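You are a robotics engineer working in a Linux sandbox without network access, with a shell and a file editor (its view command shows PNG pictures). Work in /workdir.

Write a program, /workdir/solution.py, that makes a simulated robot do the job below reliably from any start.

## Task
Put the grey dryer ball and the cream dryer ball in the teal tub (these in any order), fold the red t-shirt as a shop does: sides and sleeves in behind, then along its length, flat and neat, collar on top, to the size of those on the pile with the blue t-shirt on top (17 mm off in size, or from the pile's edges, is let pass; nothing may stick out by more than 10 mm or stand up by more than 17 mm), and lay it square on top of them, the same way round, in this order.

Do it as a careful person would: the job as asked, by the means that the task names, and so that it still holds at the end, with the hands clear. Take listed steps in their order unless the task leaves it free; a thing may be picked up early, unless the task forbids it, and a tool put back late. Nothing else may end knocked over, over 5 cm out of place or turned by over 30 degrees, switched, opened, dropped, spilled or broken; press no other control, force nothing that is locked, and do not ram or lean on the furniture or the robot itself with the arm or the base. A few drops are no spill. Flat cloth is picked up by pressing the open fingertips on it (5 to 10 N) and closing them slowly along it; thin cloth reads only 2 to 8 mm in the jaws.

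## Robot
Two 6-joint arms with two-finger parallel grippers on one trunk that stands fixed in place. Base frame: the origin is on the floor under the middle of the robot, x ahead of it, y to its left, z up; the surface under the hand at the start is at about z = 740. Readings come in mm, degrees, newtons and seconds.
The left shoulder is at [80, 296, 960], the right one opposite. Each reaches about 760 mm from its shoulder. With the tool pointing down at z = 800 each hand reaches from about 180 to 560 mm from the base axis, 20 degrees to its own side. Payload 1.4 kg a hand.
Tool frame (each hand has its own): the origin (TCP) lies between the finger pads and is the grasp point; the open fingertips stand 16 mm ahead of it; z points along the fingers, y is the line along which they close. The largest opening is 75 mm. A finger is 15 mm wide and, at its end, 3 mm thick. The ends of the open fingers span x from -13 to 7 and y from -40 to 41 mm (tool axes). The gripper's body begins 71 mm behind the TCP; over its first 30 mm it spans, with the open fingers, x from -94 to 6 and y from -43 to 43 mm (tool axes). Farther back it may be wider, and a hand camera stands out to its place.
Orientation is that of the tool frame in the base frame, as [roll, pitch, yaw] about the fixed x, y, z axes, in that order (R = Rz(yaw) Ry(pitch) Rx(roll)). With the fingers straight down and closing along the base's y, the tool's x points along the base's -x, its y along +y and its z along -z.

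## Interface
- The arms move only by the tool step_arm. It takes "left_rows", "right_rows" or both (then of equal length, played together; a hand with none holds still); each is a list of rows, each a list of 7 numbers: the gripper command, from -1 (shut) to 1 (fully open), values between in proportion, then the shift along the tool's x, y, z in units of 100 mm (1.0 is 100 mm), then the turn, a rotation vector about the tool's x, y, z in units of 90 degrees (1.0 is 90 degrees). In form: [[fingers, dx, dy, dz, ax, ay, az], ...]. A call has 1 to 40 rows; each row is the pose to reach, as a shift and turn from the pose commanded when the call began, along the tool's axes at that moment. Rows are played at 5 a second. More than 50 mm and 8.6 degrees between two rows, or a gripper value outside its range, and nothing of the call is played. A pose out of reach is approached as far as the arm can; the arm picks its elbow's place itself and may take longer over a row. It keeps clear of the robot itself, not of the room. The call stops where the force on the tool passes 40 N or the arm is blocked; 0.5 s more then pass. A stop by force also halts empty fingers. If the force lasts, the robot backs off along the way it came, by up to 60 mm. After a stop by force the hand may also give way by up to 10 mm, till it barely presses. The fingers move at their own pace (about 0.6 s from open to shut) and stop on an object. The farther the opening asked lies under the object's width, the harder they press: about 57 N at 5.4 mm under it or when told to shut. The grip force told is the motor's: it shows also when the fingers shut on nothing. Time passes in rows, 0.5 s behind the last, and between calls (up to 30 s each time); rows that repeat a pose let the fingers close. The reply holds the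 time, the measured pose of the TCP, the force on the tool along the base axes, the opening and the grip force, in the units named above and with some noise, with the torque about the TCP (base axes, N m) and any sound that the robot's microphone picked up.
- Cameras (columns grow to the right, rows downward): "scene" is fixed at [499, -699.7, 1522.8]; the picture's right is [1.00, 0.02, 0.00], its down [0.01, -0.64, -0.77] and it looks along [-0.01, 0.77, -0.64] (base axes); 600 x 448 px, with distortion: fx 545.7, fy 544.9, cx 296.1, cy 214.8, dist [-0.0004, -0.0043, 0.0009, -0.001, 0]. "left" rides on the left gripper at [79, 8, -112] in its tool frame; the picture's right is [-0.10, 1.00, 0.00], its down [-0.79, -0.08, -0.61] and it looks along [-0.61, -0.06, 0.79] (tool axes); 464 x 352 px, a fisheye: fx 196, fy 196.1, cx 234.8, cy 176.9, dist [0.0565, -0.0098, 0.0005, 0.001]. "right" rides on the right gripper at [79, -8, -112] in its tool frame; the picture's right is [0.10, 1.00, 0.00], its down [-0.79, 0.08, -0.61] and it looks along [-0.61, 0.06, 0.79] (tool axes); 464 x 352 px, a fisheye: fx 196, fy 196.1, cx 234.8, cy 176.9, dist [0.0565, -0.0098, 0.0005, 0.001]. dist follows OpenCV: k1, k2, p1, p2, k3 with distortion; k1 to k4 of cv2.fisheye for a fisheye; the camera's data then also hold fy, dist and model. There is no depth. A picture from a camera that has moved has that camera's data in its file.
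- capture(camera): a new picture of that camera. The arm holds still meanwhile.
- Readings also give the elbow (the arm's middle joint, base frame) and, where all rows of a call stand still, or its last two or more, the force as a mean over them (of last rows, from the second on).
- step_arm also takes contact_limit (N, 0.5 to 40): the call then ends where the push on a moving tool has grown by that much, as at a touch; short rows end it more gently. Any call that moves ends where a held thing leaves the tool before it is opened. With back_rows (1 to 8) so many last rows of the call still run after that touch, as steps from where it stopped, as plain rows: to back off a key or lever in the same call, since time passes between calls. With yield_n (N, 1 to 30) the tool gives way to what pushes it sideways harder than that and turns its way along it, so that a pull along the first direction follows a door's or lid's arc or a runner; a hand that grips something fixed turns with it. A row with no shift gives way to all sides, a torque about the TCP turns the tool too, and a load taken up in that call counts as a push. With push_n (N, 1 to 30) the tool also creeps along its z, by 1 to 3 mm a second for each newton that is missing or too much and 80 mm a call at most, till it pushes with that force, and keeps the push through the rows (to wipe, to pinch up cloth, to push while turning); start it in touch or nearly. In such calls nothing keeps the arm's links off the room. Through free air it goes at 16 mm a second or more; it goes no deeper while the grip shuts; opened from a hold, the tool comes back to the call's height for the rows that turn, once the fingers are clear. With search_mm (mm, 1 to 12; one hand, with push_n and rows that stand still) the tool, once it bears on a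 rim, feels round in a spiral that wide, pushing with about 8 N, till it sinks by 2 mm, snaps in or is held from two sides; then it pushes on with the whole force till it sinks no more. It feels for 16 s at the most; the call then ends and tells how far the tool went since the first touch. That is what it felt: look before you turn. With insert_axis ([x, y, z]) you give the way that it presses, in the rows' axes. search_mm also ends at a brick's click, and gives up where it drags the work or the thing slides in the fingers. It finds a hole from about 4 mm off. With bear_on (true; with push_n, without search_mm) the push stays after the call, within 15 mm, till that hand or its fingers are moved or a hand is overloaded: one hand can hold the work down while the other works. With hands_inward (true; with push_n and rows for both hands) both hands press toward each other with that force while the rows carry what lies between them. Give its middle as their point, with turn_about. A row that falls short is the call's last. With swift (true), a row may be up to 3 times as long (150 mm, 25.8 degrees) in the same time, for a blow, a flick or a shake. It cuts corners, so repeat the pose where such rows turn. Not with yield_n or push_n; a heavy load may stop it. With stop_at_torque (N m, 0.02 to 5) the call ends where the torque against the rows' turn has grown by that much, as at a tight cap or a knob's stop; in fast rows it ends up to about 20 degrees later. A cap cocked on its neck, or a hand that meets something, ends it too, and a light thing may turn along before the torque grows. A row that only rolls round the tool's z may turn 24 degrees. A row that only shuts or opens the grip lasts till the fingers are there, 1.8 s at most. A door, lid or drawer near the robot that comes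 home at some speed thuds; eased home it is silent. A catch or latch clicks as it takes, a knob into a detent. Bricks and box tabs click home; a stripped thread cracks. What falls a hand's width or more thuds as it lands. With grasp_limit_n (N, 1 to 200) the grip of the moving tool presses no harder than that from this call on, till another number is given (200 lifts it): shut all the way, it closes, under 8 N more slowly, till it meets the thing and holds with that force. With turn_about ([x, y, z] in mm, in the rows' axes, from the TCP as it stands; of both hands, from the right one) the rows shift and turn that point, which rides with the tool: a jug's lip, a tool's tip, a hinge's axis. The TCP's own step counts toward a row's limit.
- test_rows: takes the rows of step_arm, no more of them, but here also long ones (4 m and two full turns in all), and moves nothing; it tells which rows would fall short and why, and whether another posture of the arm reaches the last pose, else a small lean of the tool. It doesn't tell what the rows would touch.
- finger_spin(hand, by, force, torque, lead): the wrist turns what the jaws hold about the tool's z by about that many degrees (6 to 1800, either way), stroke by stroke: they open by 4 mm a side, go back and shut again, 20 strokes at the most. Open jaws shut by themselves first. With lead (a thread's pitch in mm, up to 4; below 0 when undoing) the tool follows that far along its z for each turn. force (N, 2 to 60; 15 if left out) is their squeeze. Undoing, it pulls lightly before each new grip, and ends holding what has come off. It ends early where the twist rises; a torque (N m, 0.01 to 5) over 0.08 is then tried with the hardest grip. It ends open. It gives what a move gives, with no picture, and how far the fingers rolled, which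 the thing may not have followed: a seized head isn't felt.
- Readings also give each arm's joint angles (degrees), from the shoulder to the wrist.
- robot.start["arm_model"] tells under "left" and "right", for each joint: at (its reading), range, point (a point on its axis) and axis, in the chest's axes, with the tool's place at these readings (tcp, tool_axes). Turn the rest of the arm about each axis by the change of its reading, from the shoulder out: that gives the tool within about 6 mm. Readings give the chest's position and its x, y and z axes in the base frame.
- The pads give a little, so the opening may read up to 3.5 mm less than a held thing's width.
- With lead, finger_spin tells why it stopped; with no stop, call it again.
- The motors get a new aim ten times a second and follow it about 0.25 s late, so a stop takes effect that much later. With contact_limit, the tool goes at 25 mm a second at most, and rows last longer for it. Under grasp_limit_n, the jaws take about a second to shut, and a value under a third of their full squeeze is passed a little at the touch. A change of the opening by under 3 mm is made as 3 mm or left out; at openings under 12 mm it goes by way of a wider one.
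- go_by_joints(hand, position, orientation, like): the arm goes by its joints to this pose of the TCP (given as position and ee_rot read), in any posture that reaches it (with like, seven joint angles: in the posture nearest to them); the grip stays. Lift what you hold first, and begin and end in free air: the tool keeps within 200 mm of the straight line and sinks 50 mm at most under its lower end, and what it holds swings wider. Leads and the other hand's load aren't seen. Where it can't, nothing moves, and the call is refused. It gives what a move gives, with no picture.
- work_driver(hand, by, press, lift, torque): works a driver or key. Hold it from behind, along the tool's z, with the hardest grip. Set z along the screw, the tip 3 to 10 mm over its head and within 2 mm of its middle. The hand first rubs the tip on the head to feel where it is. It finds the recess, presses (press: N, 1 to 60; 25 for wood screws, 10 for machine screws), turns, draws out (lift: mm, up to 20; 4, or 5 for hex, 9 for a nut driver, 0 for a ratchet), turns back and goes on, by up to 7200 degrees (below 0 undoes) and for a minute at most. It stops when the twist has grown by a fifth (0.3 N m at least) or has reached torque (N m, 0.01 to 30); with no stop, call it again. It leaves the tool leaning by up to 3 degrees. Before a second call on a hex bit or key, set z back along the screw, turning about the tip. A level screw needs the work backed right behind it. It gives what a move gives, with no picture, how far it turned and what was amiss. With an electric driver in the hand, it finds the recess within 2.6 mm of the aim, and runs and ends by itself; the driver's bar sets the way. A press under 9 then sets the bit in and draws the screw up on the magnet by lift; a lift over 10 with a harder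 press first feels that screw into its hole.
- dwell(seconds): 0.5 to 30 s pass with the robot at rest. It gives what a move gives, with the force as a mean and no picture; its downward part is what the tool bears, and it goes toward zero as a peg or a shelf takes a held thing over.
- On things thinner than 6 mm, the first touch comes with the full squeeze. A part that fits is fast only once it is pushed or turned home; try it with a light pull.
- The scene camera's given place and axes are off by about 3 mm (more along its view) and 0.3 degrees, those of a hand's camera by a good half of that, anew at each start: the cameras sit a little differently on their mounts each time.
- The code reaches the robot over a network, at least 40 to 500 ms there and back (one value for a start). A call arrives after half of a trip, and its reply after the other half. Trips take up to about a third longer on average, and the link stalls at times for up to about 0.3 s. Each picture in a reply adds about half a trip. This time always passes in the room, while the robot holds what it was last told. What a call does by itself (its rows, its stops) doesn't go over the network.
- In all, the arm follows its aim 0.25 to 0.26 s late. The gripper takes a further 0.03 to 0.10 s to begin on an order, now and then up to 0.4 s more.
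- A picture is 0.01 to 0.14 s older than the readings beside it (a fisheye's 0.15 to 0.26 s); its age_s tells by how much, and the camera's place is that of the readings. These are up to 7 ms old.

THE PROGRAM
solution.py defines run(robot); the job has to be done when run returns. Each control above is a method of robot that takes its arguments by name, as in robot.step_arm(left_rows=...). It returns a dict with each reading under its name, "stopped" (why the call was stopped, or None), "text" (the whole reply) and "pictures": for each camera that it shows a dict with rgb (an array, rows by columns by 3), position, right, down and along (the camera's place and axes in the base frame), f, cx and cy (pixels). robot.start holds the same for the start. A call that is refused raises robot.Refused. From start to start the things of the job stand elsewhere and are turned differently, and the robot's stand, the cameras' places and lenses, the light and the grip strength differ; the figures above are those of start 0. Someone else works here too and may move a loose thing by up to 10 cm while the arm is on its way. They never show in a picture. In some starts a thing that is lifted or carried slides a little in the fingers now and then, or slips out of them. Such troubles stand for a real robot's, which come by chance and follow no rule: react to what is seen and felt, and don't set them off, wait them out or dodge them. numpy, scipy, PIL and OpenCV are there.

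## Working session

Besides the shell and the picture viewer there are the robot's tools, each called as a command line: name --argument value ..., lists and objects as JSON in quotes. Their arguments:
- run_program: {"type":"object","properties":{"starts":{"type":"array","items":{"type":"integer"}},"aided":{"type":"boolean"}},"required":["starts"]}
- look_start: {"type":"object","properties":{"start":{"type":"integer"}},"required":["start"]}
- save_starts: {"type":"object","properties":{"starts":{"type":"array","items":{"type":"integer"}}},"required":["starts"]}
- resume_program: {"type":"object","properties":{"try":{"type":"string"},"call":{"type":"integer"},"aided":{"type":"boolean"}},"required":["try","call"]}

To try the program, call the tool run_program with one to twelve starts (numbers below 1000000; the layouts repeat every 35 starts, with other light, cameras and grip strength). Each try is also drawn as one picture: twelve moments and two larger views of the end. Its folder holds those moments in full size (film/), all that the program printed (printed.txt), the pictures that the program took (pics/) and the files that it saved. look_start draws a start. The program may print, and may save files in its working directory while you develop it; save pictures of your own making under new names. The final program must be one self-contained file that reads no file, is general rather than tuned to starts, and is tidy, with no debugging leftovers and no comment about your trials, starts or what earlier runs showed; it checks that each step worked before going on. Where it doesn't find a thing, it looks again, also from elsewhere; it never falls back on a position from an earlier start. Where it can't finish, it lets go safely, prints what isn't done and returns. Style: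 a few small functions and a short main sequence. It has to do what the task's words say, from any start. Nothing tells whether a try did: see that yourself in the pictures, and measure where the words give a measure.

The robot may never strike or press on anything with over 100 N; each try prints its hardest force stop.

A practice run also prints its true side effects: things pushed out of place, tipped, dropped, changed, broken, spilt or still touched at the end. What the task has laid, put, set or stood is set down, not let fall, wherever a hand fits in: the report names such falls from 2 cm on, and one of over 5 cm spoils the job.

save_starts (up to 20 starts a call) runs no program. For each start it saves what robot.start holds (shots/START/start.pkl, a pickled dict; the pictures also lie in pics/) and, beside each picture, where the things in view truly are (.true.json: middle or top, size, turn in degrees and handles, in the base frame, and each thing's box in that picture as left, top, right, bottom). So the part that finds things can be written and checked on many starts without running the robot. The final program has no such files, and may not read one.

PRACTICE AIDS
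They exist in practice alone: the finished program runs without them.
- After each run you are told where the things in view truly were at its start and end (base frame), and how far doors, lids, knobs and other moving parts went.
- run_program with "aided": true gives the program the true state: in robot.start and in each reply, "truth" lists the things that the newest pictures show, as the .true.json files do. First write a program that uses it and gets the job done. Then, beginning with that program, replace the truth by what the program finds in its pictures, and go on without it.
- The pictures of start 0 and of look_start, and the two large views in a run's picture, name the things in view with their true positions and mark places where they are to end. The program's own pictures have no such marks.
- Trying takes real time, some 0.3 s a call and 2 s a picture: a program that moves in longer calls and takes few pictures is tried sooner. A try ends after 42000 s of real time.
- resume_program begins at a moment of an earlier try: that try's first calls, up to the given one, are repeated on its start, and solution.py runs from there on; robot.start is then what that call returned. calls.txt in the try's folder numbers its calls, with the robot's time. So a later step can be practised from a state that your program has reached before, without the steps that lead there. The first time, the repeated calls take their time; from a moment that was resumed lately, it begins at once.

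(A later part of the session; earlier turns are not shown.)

```bash
cd /workdir && cat src/f_fold.py
```

```text
# ---------------------------------------------------------------- handling cloth

def find_shirt(rig, folded, near, hand=None):
    """The frame and the border of the shirt, with these sides folded in, measured from above."""
    z = TABLE + 3 + 2 * len(folded)
    for guess in sightings(rig, "red", outline(*folded), z, "right", near):
        centre = place(guess, [225, 0])
        looker = hand or nearer(centre)
        yaw = 0 if abs(guess[2] % 180 - 90) < 45 else -SIDE[looker] * 90
        edge = border(rig.look_down(centre, looker, yaw), "red", centre, 330, z)
        frame, support = best_fit(edge, outline(*folded), guess)
        log("  cloth", frame, support)  # dev
        report(rig, False)  # dev
        if support > 450 and abs(frame[2] - near[2]) < 35:
            return frame, edge
    raise Trouble("the red t-shirt does not lie as it should")


def measure_packet(rig, near, floor=TABLE, leeway=70):
    """The frame and the size of the folded shirt, measured from above."""
    for guess in sightings(rig, "red", oblong(*PILE) + [PILE[0] / 2, 0, 0, 0], floor + 16, "right", near):
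        centre = place(guess, [110, 0])
        yaw = -90 if radius("right", centre) > 480 or floor > TABLE else 90
        for ahead in (30, -5):
            picture = rig.look_down(centre + ahead * heading(yaw), "right", yaw, z=floor + 180)
            found = find_packet(picture, np.array([*guess[:2], near[2]]), floor + 16)
            report(rig, False)  # dev
            if found and abs(found[1] - PILE).max() < leeway:
                return found
    raise Trouble("the folded shirt has not the size of those on the pile")


def slide(rig, frames, presses, force, floor=TABLE):
    """Press open fingertips on the cloth and slide it through a row of frames.

    presses: hand -> (place in the frame, yaw of the hand in the frame, its least lean)."""
    steps, paths = [frames[0]], {}
    for a, b in zip(frames, frames[1:]):
        n = int(max(np.linalg.norm((b - a)[:2]) / 26, abs(b[2] - a[2]) / 7.5)) + 1
        steps += [a + (b - a) * (i + 1) / n for i in range(n)]
    for hand, (uw, yaw, lean) in presses.items():
        places = np.array([place(frame, uw, floor + 3) for frame in steps])
        ways = np.diff(places, axis=0, prepend=places[:1])
        path = [(p, rig.arm[hand].reaching(p + (25 if lean else 60) * UP, frame[2] + yaw, least=lean), 75,
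                 force * (0.35 * way / (np.linalg.norm(way) + 2) - UP)) for p, way, frame in zip(places, ways, steps)]
        (p, R, *_), (q, S, *_) = path[0], path[-1]
        before, after = (at + [0, SIDE[hand] * np.clip(60 - SIDE[hand] * at[1], 0, 70) * (len(presses) - 1), 72] for at in (p, q))
        paths[hand] = [(before, R, 75), (p + 42 * UP, R, 75), (p + 18 * UP, R, 75), (p + 5 * UP, R, 75), (p, R, 75, -force / 2 * UP),
                       *path, path[-1], (q, S, 75, -force / 2 * UP), (q + 16 * UP, S, 75), (q + 44 * UP, S, 75), (after, S, 75)]
    rig.park(*(hand for hand in SIDE if hand not in paths))
    rig.gather({hand: path[0][:2] for hand, path in paths.items()}, 75)
    rig.play({hand: path[1:] for hand, path in paths.items()})


def slide_shirt(rig, folded, frame, goal):
    """Slide the shirt to a frame with both hands on the side that leads; returns what find_shirt then sees."""
    way = unit(local(frame, goal))
    lead = 1 if way[1] > 0 else -1
    spots = [[u + 30 * way[0], way[1] * (52 if lead in folded else 110)] for u in (70, 345)][::1 if abs(frame[2]) < 90 else -1]
    halfway = place((frame + goal) / 2, spots[1])
    far = nearer(halfway)
    slide(rig, [frame, goal], {far: (spots[1], bearing(far, halfway) - goal[2], 30),
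                               HAND[-SIDE[far]]: (spots[0], 72 * SIDE[far] - goal[2], 30)}, 4.5)
    return find_shirt(rig, folded, goal, far)


def move_shirt(rig, folded, frame, goal):
    """Bring the shirt to a frame, in several goes if need be; returns where it has got to."""
    for near_enough in (10, 32, 32):
        if np.linalg.norm((goal - frame) * [1, 1, 3]) > near_enough:
            frame = slide_shirt(rig, folded, frame, np.array(goal, float))[0]
    return frame


def pinch(rig, model, frame, grips, opening, z, force=5.0, hover=45, reach=70, tilt=4, floor=TABLE):
    """Pinch the cloth's edge. grips: hand -> (place on the edge, bearing outward, attitude).

    Returns for each hand where, in the frame, the cloth in its jaws lay; None if the edge is not there."""
    def middle(hand, frame):
        return place(frame, grips[hand][0], floor + 1) + heading(grips[hand][1]) * (6 - opening / 2)

    def tilted(hand, more):
        """The grip's attitude with the outer finger lowered, as far as the reach and the camera allow."""
        for k in range(tilt + more, -1, -1):
            p, R = middle(hand, frame), rotvec(heading(grips[hand][1] + 90) * k) @ grips[hand][2]
            if rig.arm[hand].motors(p + 30 * UP, R)[2] > 32 and (k <= tilt or (p + R @ CAMERA)[2] > TABLE + 38):
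                break
        return R

    held = {}
    rig.park(*(hand for hand in SIDE if hand not in grips))
    for attempt, thinnest in enumerate((1.5, 1.5, 1.2, 0.9)):
        Rs = {hand: tilted(hand, 3 * attempt) for hand in grips if hand not in held}
        height, push = hover - 14 * len(held), -(force + 1.5 * attempt) * UP
        rig.gather({hand: (middle(hand, frame) + height * UP, R) for hand, R in Rs.items()}, opening)
        frames, paths, spots = {}, {}, {}
        for hand, R in Rs.items():
            edge = border(rig.look(hand), "red", place(frame, grips[hand][0]), reach, z)
            seen, support = fit(edge, model, frame, (45, 30, 18, 10, 6), stiff=1)
            frames[hand] = seen if support > 50 and rig.arm[hand].motors(middle(hand, seen) + 30 * UP, R)[2] > 24 else frame
            log("  local", hand, middle(hand, seen) - middle(hand, frame), support, "tilt", angles(R @ grips[hand][2].T), frames[hand] is seen)  # dev
            if support <= 50 and not held:
                return None
            p = middle(hand, frames[hand])
            paths[hand] = [(p + h * UP, R, opening) for h in (height / 2 + 14, 16, 5)] + [(p, R, opening, push * k) for k in (0.4, 1)]
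        rig.play(paths)
        for hand, R in Rs.items():
            p, out = point(rig.arm[hand].tip(), floor + 1), heading(grips[hand][1])
            spots[hand] = local(frames[hand], p - out * opening / 2)
            paths[hand] = [(p - out * opening / 2 * t, R, opening * (1 - t), push - 2 * out) for t in (0.25, 0.5, 0.75, 1, 1)]
        rig.play(paths)
        held.update({hand: spots[hand] for hand in Rs if rig.arm[hand].width > thinnest})
        log("  held", held)  # dev
        if len(held) == len(grips):
            return held
        rig.play({hand: [(point(rig.arm[hand].tip(), floor + h), R, 0 if hand in held else min(opening, k))
                         for h, k in ((4, 0), (9, 12), (14, 12), (30, 75))] for hand, R in Rs.items()})
    raise Trouble("the cloth could not be pinched")


# ---------------------------------------------------------------- folding the sides in

FOLD_LINE = ([17, 335], [84, 99])   # at the hem and at the sleeve: how far from the middle the hands turn the cloth over


def arch(y, span):
    """The height of a flap's edge, y before its fold line, that lay span from it."""
    return 15 + 0.9 * (span - np.hypot(y, 12) + 12 * abs(y) / span)


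def let_go(state, away, rise):
    """Open the jaws, draw them off the cloth's edge and lift them."""
    p, R, _ = state
    path = [(p, R, 24)] * 2 + glide((p, R, 24), p + away + 10 * UP, step=12)
    for way in rise:
        path += glide(path[-1], path[-1][0] + way, step=30)
    return path


def fold_over(rig, frame, side, model, spots):
    """Pinch a side at these spots (hand -> place on its edge) and lay it over the fold line; False if it is not there."""
    far, out, grips, paths = HAND[side], heading(frame[2] + 91 * side), {}, {}
    for hand, uw in spots.items():
        arm, p = rig.arm[hand], place(frame, uw)
        lean = next((lean for lean in range(-8, -24, -2) if arm.clears_trunk(p, attitude(frame[2], lean))), -24)
        R = arm.reaching(p + 45 * UP, frame[2], spare=12) if hand == far else attitude(frame[2], lean)
        grips[hand] = uw, frame[2] + 90 * side, R
    held = pinch(rig, model, frame, grips, 30, TABLE + 3)
    if not held:
        return False
    spans = {hand: max(10, side * w - np.interp(u, *FOLD_LINE)) for hand, (u, w) in held.items()}
    longest = max(spans.values())
    n = int(longest / 8) + 2
    for hand, span in spans.items():
        start, R0 = point(rig.arm[hand].tip(), TABLE + 1), grips[hand][2]
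        end = start - out * 2 * span
        if hand == far:
            R1, pace = rig.arm[far].reaching(end - out * 16 + 45 * UP, frame[2], bearing(far, end), spare=6), 1.7
            leave = -16 * out, [10 * out + 40 * UP]
        else:       # this hand leans aside and backs away to let the other pass
            R1, pace = rotvec(heading(frame[2]) * 35 * side) @ R0, 3.3
            leave = -20 * out, [50 * UP - 30 * out, [30, 0, 50] - 130 * out]
        paths[hand] = []
        for t in np.arange(1, n + 1) / n:
            y = np.clip(longest * (1 - 2 * t), -span, span)
            paths[hand].append((start + out * (y - span) + UP * arch(y, span), between((0, R0), (0, R1), min(1, pace * t))[1], 0))
            if y == -span:
                break
        paths[hand] += let_go(paths[hand][-1], *leave)
    STATE["side"] = side  # dev
    rig.carry(paths, -1)
    rig.park(HAND[-side])
    return True


def stray_spot(edge, frame, side):
    """Where to take cloth that lies outside a folded side, the sleeve before the hem; None if there is none."""
    u, w = local(frame, edge).T
    for zone, slant in (((200, 480), 0), ((-30, 200), 0.3)):
        stray = (side * w > 112) & (u > zone[0]) & (u < zone[1])
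        log("  stray", zone, stray.sum(), np.sort(side * w[(u > zone[0]) & (u < zone[1])])[-12:][:1])  # dev
        if stray.sum() > 12:
            i = np.argmax(np.where(stray, side * w - slant * u, -np.inf))
            return [max(u[i], 16), w[i]]
    return None


def tuck_in(rig, frame, side, folded):
    """Look whether a side lies folded in, and fold in what of it still lies outside; returns the shirt's frame."""
    for _ in range(5):
        frame, edge = find_shirt(rig, folded, frame, HAND[side])
        spot = stray_spot(edge, frame, side)
        if spot:
            centre = place(frame, [max(spot[0], 100), side * 100])
            edge = border(rig.look_down(centre, nearer(centre), -90 * side), "red", centre, 250, TABLE + 4)
            spot = stray_spot(edge, frame, side)
        if not spot:
            return frame
        fold_over(rig, frame, side, local_border(frame, edge), {HAND[side if spot[0] > 200 else -side]: spot})
    raise Trouble("a side of the shirt does not stay folded in")


def fold_side(rig, frame, goal, side, folded):
    """Slide the shirt to a goal where the hands reach a side, and fold that in by its sleeve's tip and its hem's corner."""
    for _ in range(3):
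        frame = move_shirt(rig, folded, frame, goal)
        if fold_over(rig, frame, side, outline(*folded), {HAND[side]: [337, side * 260], HAND[-side]: [16, side * 166.5]}):
            return tuck_in(rig, frame, side, folded + [side])
        frame = find_shirt(rig, folded, frame)[0]
    raise Trouble("the shirt's edge is not where it was seen")


def fold_sides(rig, frame):
    """Fold both sides in; returns the frame of the strip that is left."""
    frame = find_shirt(rig, [], frame)[0]
    side, x = 1 if frame[1] < 0 else -1, max(234, frame[0] - 40)
    stage("side 1")  # dev
    frame = fold_side(rig, frame, [x, -side * max(62, abs(frame[1]) - 10), 0], side, [])
    stage("side 2")  # dev
    return fold_side(rig, frame, [x, side * 62, 0], -side, [side])


# ---------------------------------------------------------------- folding it along its length

def turn_round(rig, frame, goal, tub, pile):
    """Turn the strip half round about its middle, clear of the tub and the pile, with a hand on each end."""
    y = max(np.arange(-150, 151, 5), key=lambda y: min(room([frame[0] + 220, y], tub, pile), 255) - abs(y - frame[1]) / 1000)
    start, end = shifted(move_shirt(rig, [1, -1], frame, [max(234, frame[0]), y, 0]), 220), shifted(goal, 220)
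    stage("turn")  # dev
    way = 1 if start[1] > 0 else -1
    end[2] = 185 * way
    spots = {HAND[way]: [338, way * 32], HAND[-way]: [75, -way * 32]}
    for part in range(3):
        frames = [shifted(start + (end - start) * [t, max(0, 3 * t - 2), t], -220) for t in np.linspace(part, part + 1, 9) / 3]
        presses = {}
        for hand, uw in sorted(spots.items(), key=lambda spot: -place(frames[4], spot[1])[0]):
            p = place(frames[4], uw)
            presses[hand] = uw, (bearing(hand, p) if p[0] > 390 else -95 * SIDE[hand]) - frames[4][2], 26
        slide(rig, frames, presses, 6)
    return find_shirt(rig, [1, -1], goal, HAND[-way])


def camera_clear(tip, R, tub, pile):
    camera = tip + R @ CAMERA
    return camera[2] > TABLE + (69 if room(camera, tub, pile) < 28 else 42)


def landing_attitude(arm, p, facing, tub, pile):
    """An attitude for laying a shoulder down at p, with the jaws as nearly square to the fold as the reach allows."""
    for slant in range(40, 19, -4):
        R = arm.reaching(p, facing - SIDE[arm.hand] * slant, least=36)
        if arm.reaches(p, R, 4) and R[2, 2] < -0.74 and camera_clear(p, R, tub, pile):
            break
    log("  slant", arm.hand, slant, np.degrees(np.arccos(-R[2, 2])).round())  # dev
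    return R


def roll_over(rig, strip, edge, tub, pile):
    """Lift the strip's shoulders, which point at the robot, draw it straight and roll them over onto its hem.

    Returns the folded shirt's frame; or None, with the strip laid flat again, if a shoulder slipped."""
    hem = fit(edge[local(strip, edge)[:, 0] < 210], outline(1, -1), strip, (25, 14, 8))[0]
    facing, grips, paths = strip[2] - 180, {}, {}
    for hand, side in SIDE.items():
        corner, leans = [431, -side * 86], [attitude(facing - side * 116, lean) for lean in (38, 35, 32)]
        R = next((R for R in leans if camera_clear(place(strip, corner), R, tub, pile)), leans[-1])
        grips[hand] = corner, facing + side * 154, R
    held = pinch(rig, outline(1, -1), strip, grips, 30, TABLE + 5, hover=70, tilt=3)
    if not held:
        return None
    back = min(place(strip, uw)[0] for uw in held.values()) - 218
    log("  hem", hem, "strip", strip, "back", back)  # dev
    hem = shifted(hem, back + local(hem, strip)[0])
    ahead = heading(hem[2] - 180)
    for hand, side in SIDE.items():
        (u, w), R0 = held[hand], grips[hand][2]
        start, end = point(rig.arm[hand].tip(), TABLE + 1), place(hem, [413 - u, w - 8 * side])
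        first, last = place(strip, [u + back, w - 8 * side], TABLE + 110), end - 45 * ahead + 110 * UP
        R1 = landing_attitude(rig.arm[hand], end + 12 * ahead + 40 * UP, hem[2] - 180, tub, pile)
        paths[hand] = ([(start + (first - start) * t, R0, 0) for t in (0.12, 0.3, 0.5, 0.7, 0.87, 1)]
                       + [(*between((first, R0), (last, R1), t), 0) for t in np.arange(1, 16) / 15]
                       + [(last + (end + 30 * UP - last) * t, R1, 0) for t in (0.25, 0.5, 0.75, 1)])
    if rig.carry(paths, 0.6) or rig.passed(paths) > 21:
        steps = ((4.8, 0, 23), (9.6, 0, 46), (12, 6, 46), (12, 25, 46), (0, 60, 46))
        rig.play({hand: [(path[-1][0] + on * ahead + up * UP, path[-1][1], opening) for on, up, opening in steps]
                  for hand, path in paths.items()})
        return shifted(hem, 195, 0, -180)
    for hand, path in {hand: path[:rig.passed(paths)] for hand, path in paths.items()}.items():
        paths[hand] = path[:4:-1] + glide(path[:6][-1], point(path[:6][-1][0], TABLE + 15), step=20)
        paths[hand] += let_go(paths[hand][-1], 0 * UP, [60 * UP])
    rig.carry(paths, -1)
    return None


def fold_length(rig, strip, edge_x, tub, pile):
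    """Turn the strip so that its collar points at the robot and fold it; returns the folded shirt's frame."""
    goal = np.array([max(668, edge_x + 412), np.clip(0, pile[1] + 300, tub[1] - 275), 180])
    strip, edge = turn_round(rig, strip, goal, tub, pile)
    for _ in range(3):
        for _ in range(2):
            if not -12 < strip[0] - goal[0] < 32 or abs(strip[1] - goal[1]) > 40 or abs(strip[2] - 180) > 10:
                strip, edge = slide_shirt(rig, [1, -1], strip, goal)
        stage("length")  # dev
        packet = roll_over(rig, strip, edge, tub, pile)
        if packet is not None:
            return measure_packet(rig, packet, leeway=40)[0]
        strip, edge = slide_shirt(rig, [1, -1], find_shirt(rig, [1, -1], shifted(strip, 70))[0], goal)
    raise Trouble("the shirt's shoulders keep slipping")


# ---------------------------------------------------------------- laying it on the pile

def offset(packet, goal):
    """How far the folded shirt's middle is from its goal, along and across, and by how much it is turned."""
    return np.array([*local(shifted(goal, 110), shifted(packet, 110)), (packet[2] - goal[2] + 180) % 360 - 180])


def bring_behind(rig, packet, pile):
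    """Slide the folded shirt to just behind the pile; returns its frame and size there, and the pile's frame."""
    for attempt in range(4):
        packet, size = measure_packet(rig, packet)
        pile = find_pile(rig, pile)
        goal = shifted(pile, PILE[0] / 2 + 32)
        log("  OFF", offset(packet, goal))  # dev
        if attempt == 3 or (abs(offset(packet, goal) - [10, 0, 0]) < [24, 12, 5]).all():
            return packet, size, pile
        start, end = shifted(packet, 110), shifted(goal, 110)
        start[2] = end[2] + offset(packet, goal)[2]
        beside = min(local(end, start)[1], 225)
        slide(rig, [start] + [shifted(end, 0, beside)] * bool(beside > 60) + [end], {"right": ([0, 0], 0, 0)}, 6)
        packet = goal


def trailing(picture, goal, u, size):
    """How far to the left of its goal the collar end of the shirt trails while it is drawn by its fold, now at u."""
    u, w, _, across = local_border(goal, border(picture, "red", place(goal, [u + 170, 0]), 170, TABLE + 8)).T
    side = w[(across > 0.8) & (w > 25) & (u > u.max(initial=0) - 60)]
    log("  trailing", np.median(side) - size[1] / 2 + 6 if len(side) else None, len(side))  # dev
    return np.median(side) - size[1] / 2 + 6 if len(side) > 15 else 0


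def draw_onto(rig, packet, size, pile, goal):
    """Take the middle of the fold and draw the shirt over the pile's far edge to its goal; returns about where it is left."""
    hand, opening, floor = "right", 36, PILE_TOP if gap(packet, pile, PILE) < 0 else TABLE
    R = rig.arm[hand].reaching(place(packet, [opening - 7, 0], floor + 45), packet[2] - 90, packet[2], least=6)
    held = pinch(rig, oblong(*size) + [size[0] / 2, 0, 0, 0], packet, {hand: ([0, 7.5], packet[2] + 180, R)},
                 opening, floor + 14, 5.5, reach=130, tilt=0, floor=floor)
    if not held:
        return packet
    end, w = max(held[hand][0] - 6, 193 - goal[0]), held[hand][1]
    length, lean = local(goal, rig.arm[hand].tip())[0] - end, np.clip(0.7 * (place(goal, [end, 0])[0] - 240), -32, 0)
    trails, aside = [], 0
    for leg in np.minimum.accumulate([length - 10, length - 25, length - 55, 135, 105, 50, 19, 0]).clip(0).reshape(4, 2):
        path = [rig.at(hand)]
        for left in leg:
            z = min(np.interp(length - left, [10, 25], [28, 75]), np.interp(left, [0, 19, 135], [22, 56, 75]))
            p = place(goal, [end + left, w + aside * min(1, left / 50)], PILE_TOP + z)
            tilt = np.interp(left, [19, 135, length - 25, length - 10], [lean, lean / 3, 6, 12]) if length > 160 else lean
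            R = rig.arm[hand].reaching(p, goal[2] - 90, goal[2], least=int(tilt)) if tilt > 0 else attitude(goal[2] - 90, tilt, goal[2])
            pull = heading(goal[2] + 180) * min(1, (length - left) / 200)
            path += [(*step, pull) for step in glide(path[-1], p, R, step=28)]
        if not rig.carry({hand: path[1:]}, 0.6):
            break
        if left > 110:
            trails.append(trailing(rig.look(hand), goal, end + left, size))
            report(rig, False)  # dev
            aside = np.clip(-0.7 * trails[0] - 0.65 * trails[-1], -36, 36)
            log("  aside", aside)  # dev
    p, R, _ = rig.at(hand)
    rig.play({hand: [(p - R[:, 2] * out + up * UP, R, 28) for out, up in ((0, 3), (0, 6), (20, 8), (45, 25))]})
    return shifted(goal, local(goal, p)[0] - end)


def nudge(rig, p, way, yaw, twist, opening):
    """Press the fingertips on the shirt on the pile at p and move them along a way, going by the arm's readings."""
    arm, push = rig.arm["right"], -6 * UP
    push = -V["press"] * UP  # dev
    R = arm.upright(p + 60 * UP, yaw, 250)
    rig.travel("right", p + 70 * UP, R, opening)
    rig.play({"right": [(p + h * UP, R, opening) for h in (42, 18)] + [(p, R, opening, push * k) for k in (0.5, 1, 1)]})
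    target, R = arm.tip() + way, turn("z", twist) @ R
    log("  nudge", p, way, twist)  # dev
    for _ in range(V["tries"]):
        if np.linalg.norm((target - arm.tip())[:2]) > 1.5:
            p = p + point(target - arm.tip(), 0)
            rig.play({"right": [(p, R, opening, push)] * 2})
    p = point(arm.tip(), p[2])
    rig.play({"right": [(p, R, opening, push), (p, R, opening, push / 2)] + [(p + h * UP, R, opening) for h in (12, 35, 70)]})


def square_up(rig, packet, goal):
    """Pat the shirt's fold flat, and nudge whichever end lies off its goal; returns its frame and size."""
    for w in (-55, 55):
        nudge(rig, place(packet, [40, w], PILE_TOP + 8), 0 * UP, packet[2] - 90, 0, 40)
        rig.look("right"); report(rig, False)  # dev
    for attempt in range(4):
        packet, size = measure_packet(rig, goal, PILE_TOP)
        log("  OFF", offset(packet, goal))  # dev
        front, back = (place(goal, [u, 0]) - place(packet, [u, 0]) for u in (0, size[0]))
        if attempt == 3 or max(np.linalg.norm(front), np.linalg.norm(back)) < 10:
            return packet, size
        u = 60 if np.linalg.norm(front) > np.linalg.norm(back) else 125
        way = place(goal, [u, 0]) - place(packet, [u, 0])
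        nudge(rig, place(packet, [u, 0], PILE_TOP + 8), way + 5 * unit(way), packet[2] - 90, -offset(packet, goal)[2], 75)


def lay_on_pile(rig, packet, pile):
    """Get the folded shirt onto the pile and slide it square."""
    for attempt in range(4):
        if attempt == 0 or gap(packet, pile, PILE) > -20:
            packet, size, pile = bring_behind(rig, packet, pile)
        goal = shifted(pile, max(-3 - size[0] / 2, TRUNK + 15 - pile[0] + abs(heading(pile[2])[1]) * size[1] / 2))
        log("  PILE", pile, "goal", goal)  # dev
        stage("draw")  # dev
        packet = measure_packet(rig, draw_onto(rig, packet, size, pile, goal), PILE_TOP)[0]
        log("  OFF", offset(packet, goal))  # dev
        if offset(packet, goal)[0] < 40:
            break
    else:
        raise Trouble("the folded shirt could not be drawn onto the pile")
    stage("square")  # dev
    packet, size = square_up(rig, packet, goal)
    rig.travel("right", *rig.arm["right"].reachable(place(pile, [70, 240], 790), attitude(-45, 45)), 75); rig.look("right")  # dev
    experiment(rig, packet, goal)  # dev
    if (abs(offset(packet, goal)) > [17, 17, 8]).any() or abs(size - PILE).max() > 20:
        raise Trouble("the folded shirt does not match the pile's edges")
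```

```bash
cd /workdir && cat src/a_geo.py src/b_see.py
```

```text
from contextlib import suppress

import cv2
import numpy as np
from scipy.optimize import least_squares
from scipy.spatial import cKDTree
from scipy.spatial.transform import Rotation

SIDE = {"left": 1, "right": -1}
HAND = {1: "left", -1: "right"}
TABLE = 740.0
TRUNK = 156.0                            # x of the front of the trunk's plate, which stands out over the table
UP = np.array([0.0, 0.0, 1.0])
TIP = np.array([-3.0, 0.0, 16.0])        # middle of the fingertips in the tool frame
WRIST = np.array([44.0, 0.0, 166.3])     # the TCP seen from the wrist, in tool axes
CAMERA = np.array([90.0, 0.0, -138.0])   # a hand's camera seen from the fingertips, in tool axes
BALL = 25.5                              # radius of a dryer ball


class Trouble(Exception):
    """A step cannot be finished."""


# ---------------------------------------------------------------- geometry

def turn(axis, degrees):
    c, s = np.cos(np.radians(degrees)), np.sin(np.radians(degrees))
    return np.array({"x": [[1, 0, 0], [0, c, -s], [0, s, c]],
                     "y": [[c, 0, s], [0, 1, 0], [-s, 0, c]],
                     "z": [[c, -s, 0], [s, c, 0], [0, 0, 1]]}[axis])


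def rotvec(v):
    return Rotation.from_rotvec(v, degrees=True).as_matrix()


def angles(R):
    return Rotation.from_matrix(R).as_rotvec(degrees=True)


def unit(v):
    return v / (np.linalg.norm(v, axis=-1, keepdims=True) + 1e-9)


def heading(degrees):
    return turn("z", degrees)[:, 0]


def point(xy, z):
    xy = np.asarray(xy, float)[..., :2]
    return np.concatenate([xy, np.full(xy.shape[:-1] + (1,), z)], -1)


def place(frame, uw, z=TABLE):
    """Base coordinates of points given along and across a frame (x, y, yaw) on the table."""
    return point(np.asarray(uw, float) @ turn("z", frame[2])[:2, :2].T + frame[:2], z)


def local(frame, xy):
    return (np.asarray(xy, float)[..., :2] - frame[:2]) @ turn("z", frame[2])[:2, :2]


def shifted(frame, u=0.0, w=0.0, yaw=0.0):
    return np.array([*place(frame, [u, w])[:2], frame[2] + yaw])


def gap(p, frame, size):
    """How far points lie outside an oblong; below zero inside it."""
    beyond = abs(local(frame, p)) - np.array(size) / 2
    return np.linalg.norm(np.maximum(beyond, 0), axis=-1) + np.minimum(beyond.max(-1), 0)


def attitude(yaw=0.0, lean=0.0, toward=None):
    """Fingers down with the camera behind as seen along yaw, then leant to point toward a bearing."""
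    toward = yaw if toward is None else toward
    return turn("z", toward) @ turn("y", -lean) @ turn("z", yaw - toward) @ np.diag([-1.0, 1.0, -1.0])


def bearing(hand, p):
    return np.degrees(np.arctan2(p[1] - 300 * SIDE[hand], p[0] - 60))


def radius(hand, p):
    return np.hypot(p[0] - 60, p[1] - 300 * SIDE[hand])


def chain(hand, q):
    """Fingertip place and attitude at these joint angles, and a point on and the direction of each joint's axis."""
    base = np.array([60.0, 300 * SIDE[hand], 960.0])
    R1 = turn("z", q[0])
    R2 = R1 @ turn("y", q[1])
    R3 = R2 @ turn("y", q[2] - 90)
    R4 = R3 @ turn("y", q[3])
    R = R4 @ turn("z", q[4]) @ turn("y", 90) @ turn("z", q[5])
    shoulder = base + R1 @ [20, 0, 0]
    elbow = shoulder + R2 @ [0, 0, 264]
    fore = elbow + R3 @ [245, 0, 60]
    wrist = fore + R4 @ [74, 0, 0]
    return (wrist + R @ (WRIST + TIP), R, np.array([base, shoulder, elbow, fore, wrist, wrist]),
            np.array([UP, R1[:, 1], R1[:, 1], R1[:, 1], R4[:, 2], R[:, 2]]))


def solve(hand, tip, R):
    """The joint angles for a fingertip pose."""
    d = np.asarray(tip, float) - R @ (WRIST + TIP) - [60, 300 * SIDE[hand], 960]
    pan = np.degrees(np.arctan2(d[1], d[0]))
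    M = turn("z", -pan) @ R
    dip = np.arctan2(-M[2, 2], M[0, 2])
    a, b = np.hypot(d[0], d[1]) - 20 - 74 * np.cos(dip), d[2] + 74 * np.sin(dip)
    bend = np.arccos(np.clip((a * a + b * b - 264 ** 2 - 252.24 ** 2) / (2 * 264 * 252.24), -1, 1))
    lift = np.degrees(np.arctan2(a, b) - np.arctan2(252.24 * np.sin(bend), 264 + 252.24 * np.cos(bend)))
    elbow = np.degrees(bend) + 13.76
    back = np.array([-np.sin(dip), 0, -np.cos(dip)])
    return np.array([pan, lift, elbow, np.degrees(dip) - lift - elbow + 90, np.degrees(np.arcsin(M[1, 2])),
                     np.degrees(np.arctan2(-M[:, 1] @ back, M[:, 0] @ back))])


def between(a, b, t):
    return a[0] + (b[0] - a[0]) * t, a[1] @ rotvec(angles(a[1].T @ b[1]) * t)


def glide(start, tip=None, R=None, opening=None, step=40.0):
    """Even steps (fingertip place, attitude, opening) from one state of a hand to another."""
    end = (start[0] if tip is None else np.asarray(tip, float), start[1] if R is None else R,
           start[2] if opening is None else opening)
    way, turning = np.linalg.norm(end[0] - start[0]), np.linalg.norm(angles(start[1].T @ end[1]))
    n = int(max(way / step, turning / 7.5, (way + 0.28 * turning) / 47)) + 1
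    return [(*between(start, end, t), start[2] + (end[2] - start[2]) * t) for t in np.arange(1, n + 1) / n]


def swing(hand, start, tip, R, opening=None):
    """Like glide, but with the joints turning evenly."""
    q0, q1 = solve(hand, *start[:2]), solve(hand, tip, R)
    n = int(max(abs(q1 - q0).max() / 6, np.linalg.norm(tip - start[0]) / 40)) + 1
    return [(*chain(hand, q0 + (q1 - q0) * t)[:2], start[2] if opening is None else opening) for t in np.arange(1, n + 1) / n]


# ---------------------------------------------------------------- pictures

# Outlines of a finger and of the gripper's body in a hand's picture, in pixels from the fingertip.
FINGER = np.array([[6, -6], [-6, -6], [-54, 40], [-92, 86], [-70, 125], [16, 125]])
PALM = np.array([[-118, 88], [118, 88], [118, 150], [70, 220], [-70, 220], [-118, 150]])


def project(picture, points):
    x, y, z = np.moveaxis((np.asarray(points, float) - picture["position"]) @ picture["axes"].T, -1, 0)
    k = picture["dist"]
    if picture["model"] == "fisheye":
        r = np.hypot(x, y) + 1e-9
        t = np.arctan2(r, z)
        s = t * (1 + t * t * (k[0] + t * t * (k[1] + t * t * (k[2] + t * t * k[3])))) / r
        u, v = x * s, y * s
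    else:
        x, y = x / z, y / z
        r2 = x * x + y * y
        s = 1 + r2 * (k[0] + r2 * (k[1] + r2 * k[4]))
        u = x * s + 2 * k[2] * x * y + k[3] * (r2 + 2 * x * x)
        v = y * s + 2 * k[3] * x * y + k[2] * (r2 + 2 * y * y)
    return np.stack([picture["cx"] + picture["f"] * u, picture["cy"] + picture["fy"] * v], -1)


def sample(picture, points):
    """The colours at a two-dimensional array of points; black outside the picture."""
    return cv2.remap(picture["rgb"], project(picture, points).astype(np.float32), None, cv2.INTER_LINEAR)


def lattice(centre, reach, step, z):
    ticks = np.arange(-reach, reach + step / 2, step)
    return point(np.stack(np.meshgrid(centre[0] + ticks, centre[1] + ticks, indexing="ij"), -1), z)


def develop(raw):
    """A picture with its colours scaled so that the bare table is white."""
    picture = dict(raw, position=np.array(raw["position"], float),
                   axes=np.array([raw["right"], raw["down"], raw["along"]], float),
                   rgb=cv2.GaussianBlur(raw["rgb"].astype(np.float32), (0, 0), 0.6))
    seen = sample(picture, lattice((520, 0), 600, 12, TABLE)[25:75]).reshape(-1, 3)
    pale = seen[(seen.min(1) > 0.5 * seen.max(1)) & (seen.max(1) > 50) & (seen.max(1) < 250)]
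    white = np.median(pale[pale.sum(1) >= np.percentile(pale.sum(1), 30)], 0) if len(pale) > 20 else np.full(3, 170)
    picture["rgb"] /= white.astype(np.float32)
    return picture


def hide_gripper(picture, tip, R, width, with_ball):
    """Paint a hand's own fingers, and a ball between them, black in its camera's picture."""
    scale = picture["f"] / 196
    middle, left, right = project(picture, [tip + R[:, 1] * width * s / 2 for s in (0, -1, 1)])
    shapes = [left + FINGER * scale, right + FINGER * [-scale, scale], middle + PALM * scale]
    for shape in shapes:
        cv2.fillPoly(picture["rgb"], [shape.astype(np.int32)], 0)
    if with_ball:
        cv2.circle(picture["rgb"], tuple(int(v) for v in project(picture, tip - R[:, 2] * 9)), int(46 * scale), 0, -1)


def tint(rgb, name):
    """Above zero where the colour is the named one; "pale" is grey, cream or white."""
    r, g, b = np.moveaxis(rgb, -1, 0)

    def over(x, y):
        return (x - y) / (x + y + 0.06)

    if name == "red":
        return np.minimum(over(r, g) - 0.27, 0.45 - over(g, b))
    if name == "blue":
        return np.minimum(over(b, r) - 0.25, over(b, g) - 0.11)
    if name == "teal":
        return np.minimum(over(g, r) - 0.25, 0.11 - over(b, g))
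    if name == "yellow":
        return np.minimum(over(g, b) - 0.3, 0.3 - over(r, g))
    return np.minimum.reduce([0.15 - abs(over(r, g)), 0.22 - abs(over(g, b)), g - 0.05])


def border(picture, colour, centre, reach, z, dark=0.17):
    """Points (x, y) and outward normals on the border of a coloured thing at height z, where nothing dark hides it."""
    step = max(1.0, reach / 220)
    grid = lattice(centre, reach, step, z)
    rgb = sample(picture, grid)
    mask = (tint(rgb, colour) > 0).astype(np.uint8)
    loops = [c for c in cv2.findContours(mask, cv2.RETR_EXTERNAL, cv2.CHAIN_APPROX_NONE)[0]
             if cv2.contourArea(c) * step ** 2 > 600]
    if not loops:
        return np.zeros((0, 4))
    cells = np.vstack(loops)[:, 0, ::-1]
    filled = cv2.GaussianBlur(cv2.drawContours(mask * 0, loops, -1, 1, -1).astype(np.float32), (0, 0), 2.5 / step)
    normals = -unit(np.stack(np.gradient(filled), -1)[tuple(cells.T)])
    beyond = np.round(cells + normals * 6 / step).astype(int)
    clear = ((beyond >= 0) & (beyond < len(grid))).all(1)
    clear[clear] = rgb[tuple(beyond[clear].T)].max(1) > dark
    return np.hstack([grid[tuple(cells.T)][:, :2] + normals * step / 2, normals])[clear]


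def rim(polygon):
    """Points and outward normals along a clockwise polygon."""
    sides = [(a, b, int(np.linalg.norm(b - a) / 2) + 1) for a, b in zip(polygon, np.roll(polygon, -1, 0))]
    return np.array([[*(a + (b - a) * (i + 0.5) / n), *unit(np.array([a[1] - b[1], b[0] - a[0]]))]
                     for a, b, n in sides for i in range(n)])


def oblong(length, width):
    return rim(np.array([[-1, -1], [-1, 1], [1, 1], [1, -1]]) * [length / 2, width / 2])


def mirrored(left, right):
    return rim(np.vstack([left, right[::-1] * [1, -1]]))


def local_border(frame, edge):
    return np.hstack([local(frame, edge), local([0, 0, frame[2]], edge[:, 2:])])


def pair(edge, model, frame, gate):
    """Which border points lie near a model's rim, and the rim points that they belong to."""
    weights = [1, 1, gate * 0.7, gate * 0.7]
    distance, nearest = cKDTree(model * weights).query(local_border(frame, edge) * weights)
    return distance < gate, model[nearest[distance < gate]]


def fit(edge, model, frame, gates=(60, 40, 25, 14, 8), stiff=0.01):
    """The frame at which a model's rim lies best on a border, and how many of its millimetres are then borne out."""
    frame = np.array(frame, float)
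    if len(edge) < 15:
        return frame, 0
    for gate in gates:
        near, partners = pair(edge, model, frame, gate)
        if near.sum() < 15:
            return frame, 0
        start = frame

        def misfit(f):
            gaps = ((local(f, edge[near]) - partners[:, :2]) * partners[:, 2:]).sum(1)
            return np.r_[gaps, (f - start) * [0.3, 0.3, 0.3 + stiff * len(gaps)]]

        frame = least_squares(misfit, frame, loss="soft_l1", f_scale=gate / 6, max_nfev=6).x
    return frame, 2 * len(np.unique(partners, axis=0))


def best_fit(edge, model, near):
    """Like fit, but also begun from the middle of the border, turned in several ways."""
    if len(edge) < 40:
        return near, 0
    middle, offset = np.percentile(edge[:, :2], [5, 95], axis=0).mean(0), (model.min(0) + model.max(0))[:2] / -2
    starts = [near] + [shifted([*middle, near[2] + yaw], *offset) for yaw in (0, 45, 90, -45)]
    return max((fit(edge, model, start) for start in starts), key=lambda f: f[1])


def roundness(picture, centres, margin):
    """From 0 to 1: how well a dryer ball at each of the centres explains the picture."""
    along = centres - picture["position"]
    across = unit(np.cross(along, [1.0, 0.01, 0.0]))
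    size = BALL / np.sqrt(1 - BALL ** 2 / (along ** 2).sum(1))[:, None, None]
    phase = np.radians(np.arange(0, 360, 15))[:, None]

    def ring(scale, ahead=0.0):
        spokes = np.cos(phase + ahead) * across[:, None] + np.sin(phase + ahead) * np.cross(unit(along), across)[:, None]
        return sample(picture, centres[:, None] + spokes * size * scale)

    def contrast(a, b):
        ratio = np.log((a + 0.06) / (b + 0.06))
        return ((ratio - 0.7 * ratio.mean(-1, keepdims=True)) ** 2).sum(-1)

    outer = ring(1 + margin)
    radial, sideways = contrast(ring(1 - margin), outer), contrast(ring(1, -margin), ring(1, margin))
    filled = (tint(np.hstack([ring(0.35), ring(0.7)]), "pale") > 0).mean(1)
    return filled * ((outer.max(-1) > 0.02) * (radial - sideways) / (radial + sideways + 0.001)).mean(1)


def find_ball(picture, centre, reach, admit, least=0.58):
    """The centre of a dryer ball within reach of a place and where admit allows it, or None."""
    def scores(centre, reach, step, margin):
        grid = lattice(centre, reach, step, TABLE + BALL)
        centres = grid[(tint(sample(picture, grid), "pale") > 0) & (abs(grid[..., 0] - 500) < 310) & admit(grid)]
        parts = [roundness(picture, centres[i:i + 8000], margin) for i in range(0, len(centres), 8000)]
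        return centres, np.concatenate(parts + [[]])

    centres, coarse = scores(centre, reach, 5, 0.18)
    ball = None
    for _ in range(6):
        if not len(centres):
            break
        p, best = centres[coarse.argmax()], coarse.max()
        others = np.linalg.norm(centres - p, axis=1) > 25
        centres, coarse = centres[others], coarse[others]
        for finer in ((6, 1.5, 0.12), (1.5, 0.5, 0.08)):
            near, fine = scores(p, *finer)
            p, best = near[fine.argmax()], max(best, fine.max())
        if best > least:
            ball, least = p, best
    log("  ball", ball, round(least, 2))  # dev
    return ball


def find_shape(picture, colour, model, z, near, reach):
    """The frame of a thing of this colour and rim within reach of a frame, or None."""
    frame, support = best_fit(border(picture, colour, near, reach, z), model, near)
    log("  shape", colour, frame, support)  # dev
    return frame if support > 0.55 * len(model) else None


def find_packet(picture, frame, z):
    """The folded shirt's frame (at the middle of its fold, pointing to the open end) and its size; or None."""
    edge = border(picture, "red", place(frame, [110, 0]), 260, z, dark=0.03)
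    if len(edge) < 200:
        return None
    v = np.array([*np.percentile(edge[:, :2], [5, 95], axis=0).mean(0), frame[2], 220, 188])
    for scale in (20, 4):
        v = least_squares(lambda v: gap(edge, v[:3], v[3:]), v, loss="soft_l1", f_scale=scale, max_nfev=30).x
    frame = shifted(v[:3], -v[3] / 2)
    log("  packet", frame, v[3:], "tips", np.percentile(local(frame, edge), [0.3, 99.7], axis=0).T.ravel())  # dev
    across = local_border(frame, edge)[:, 3]
    return (frame, v[3:]) if min((across > 0.8).sum(), (across < -0.8).sum()) > 25 else None
```

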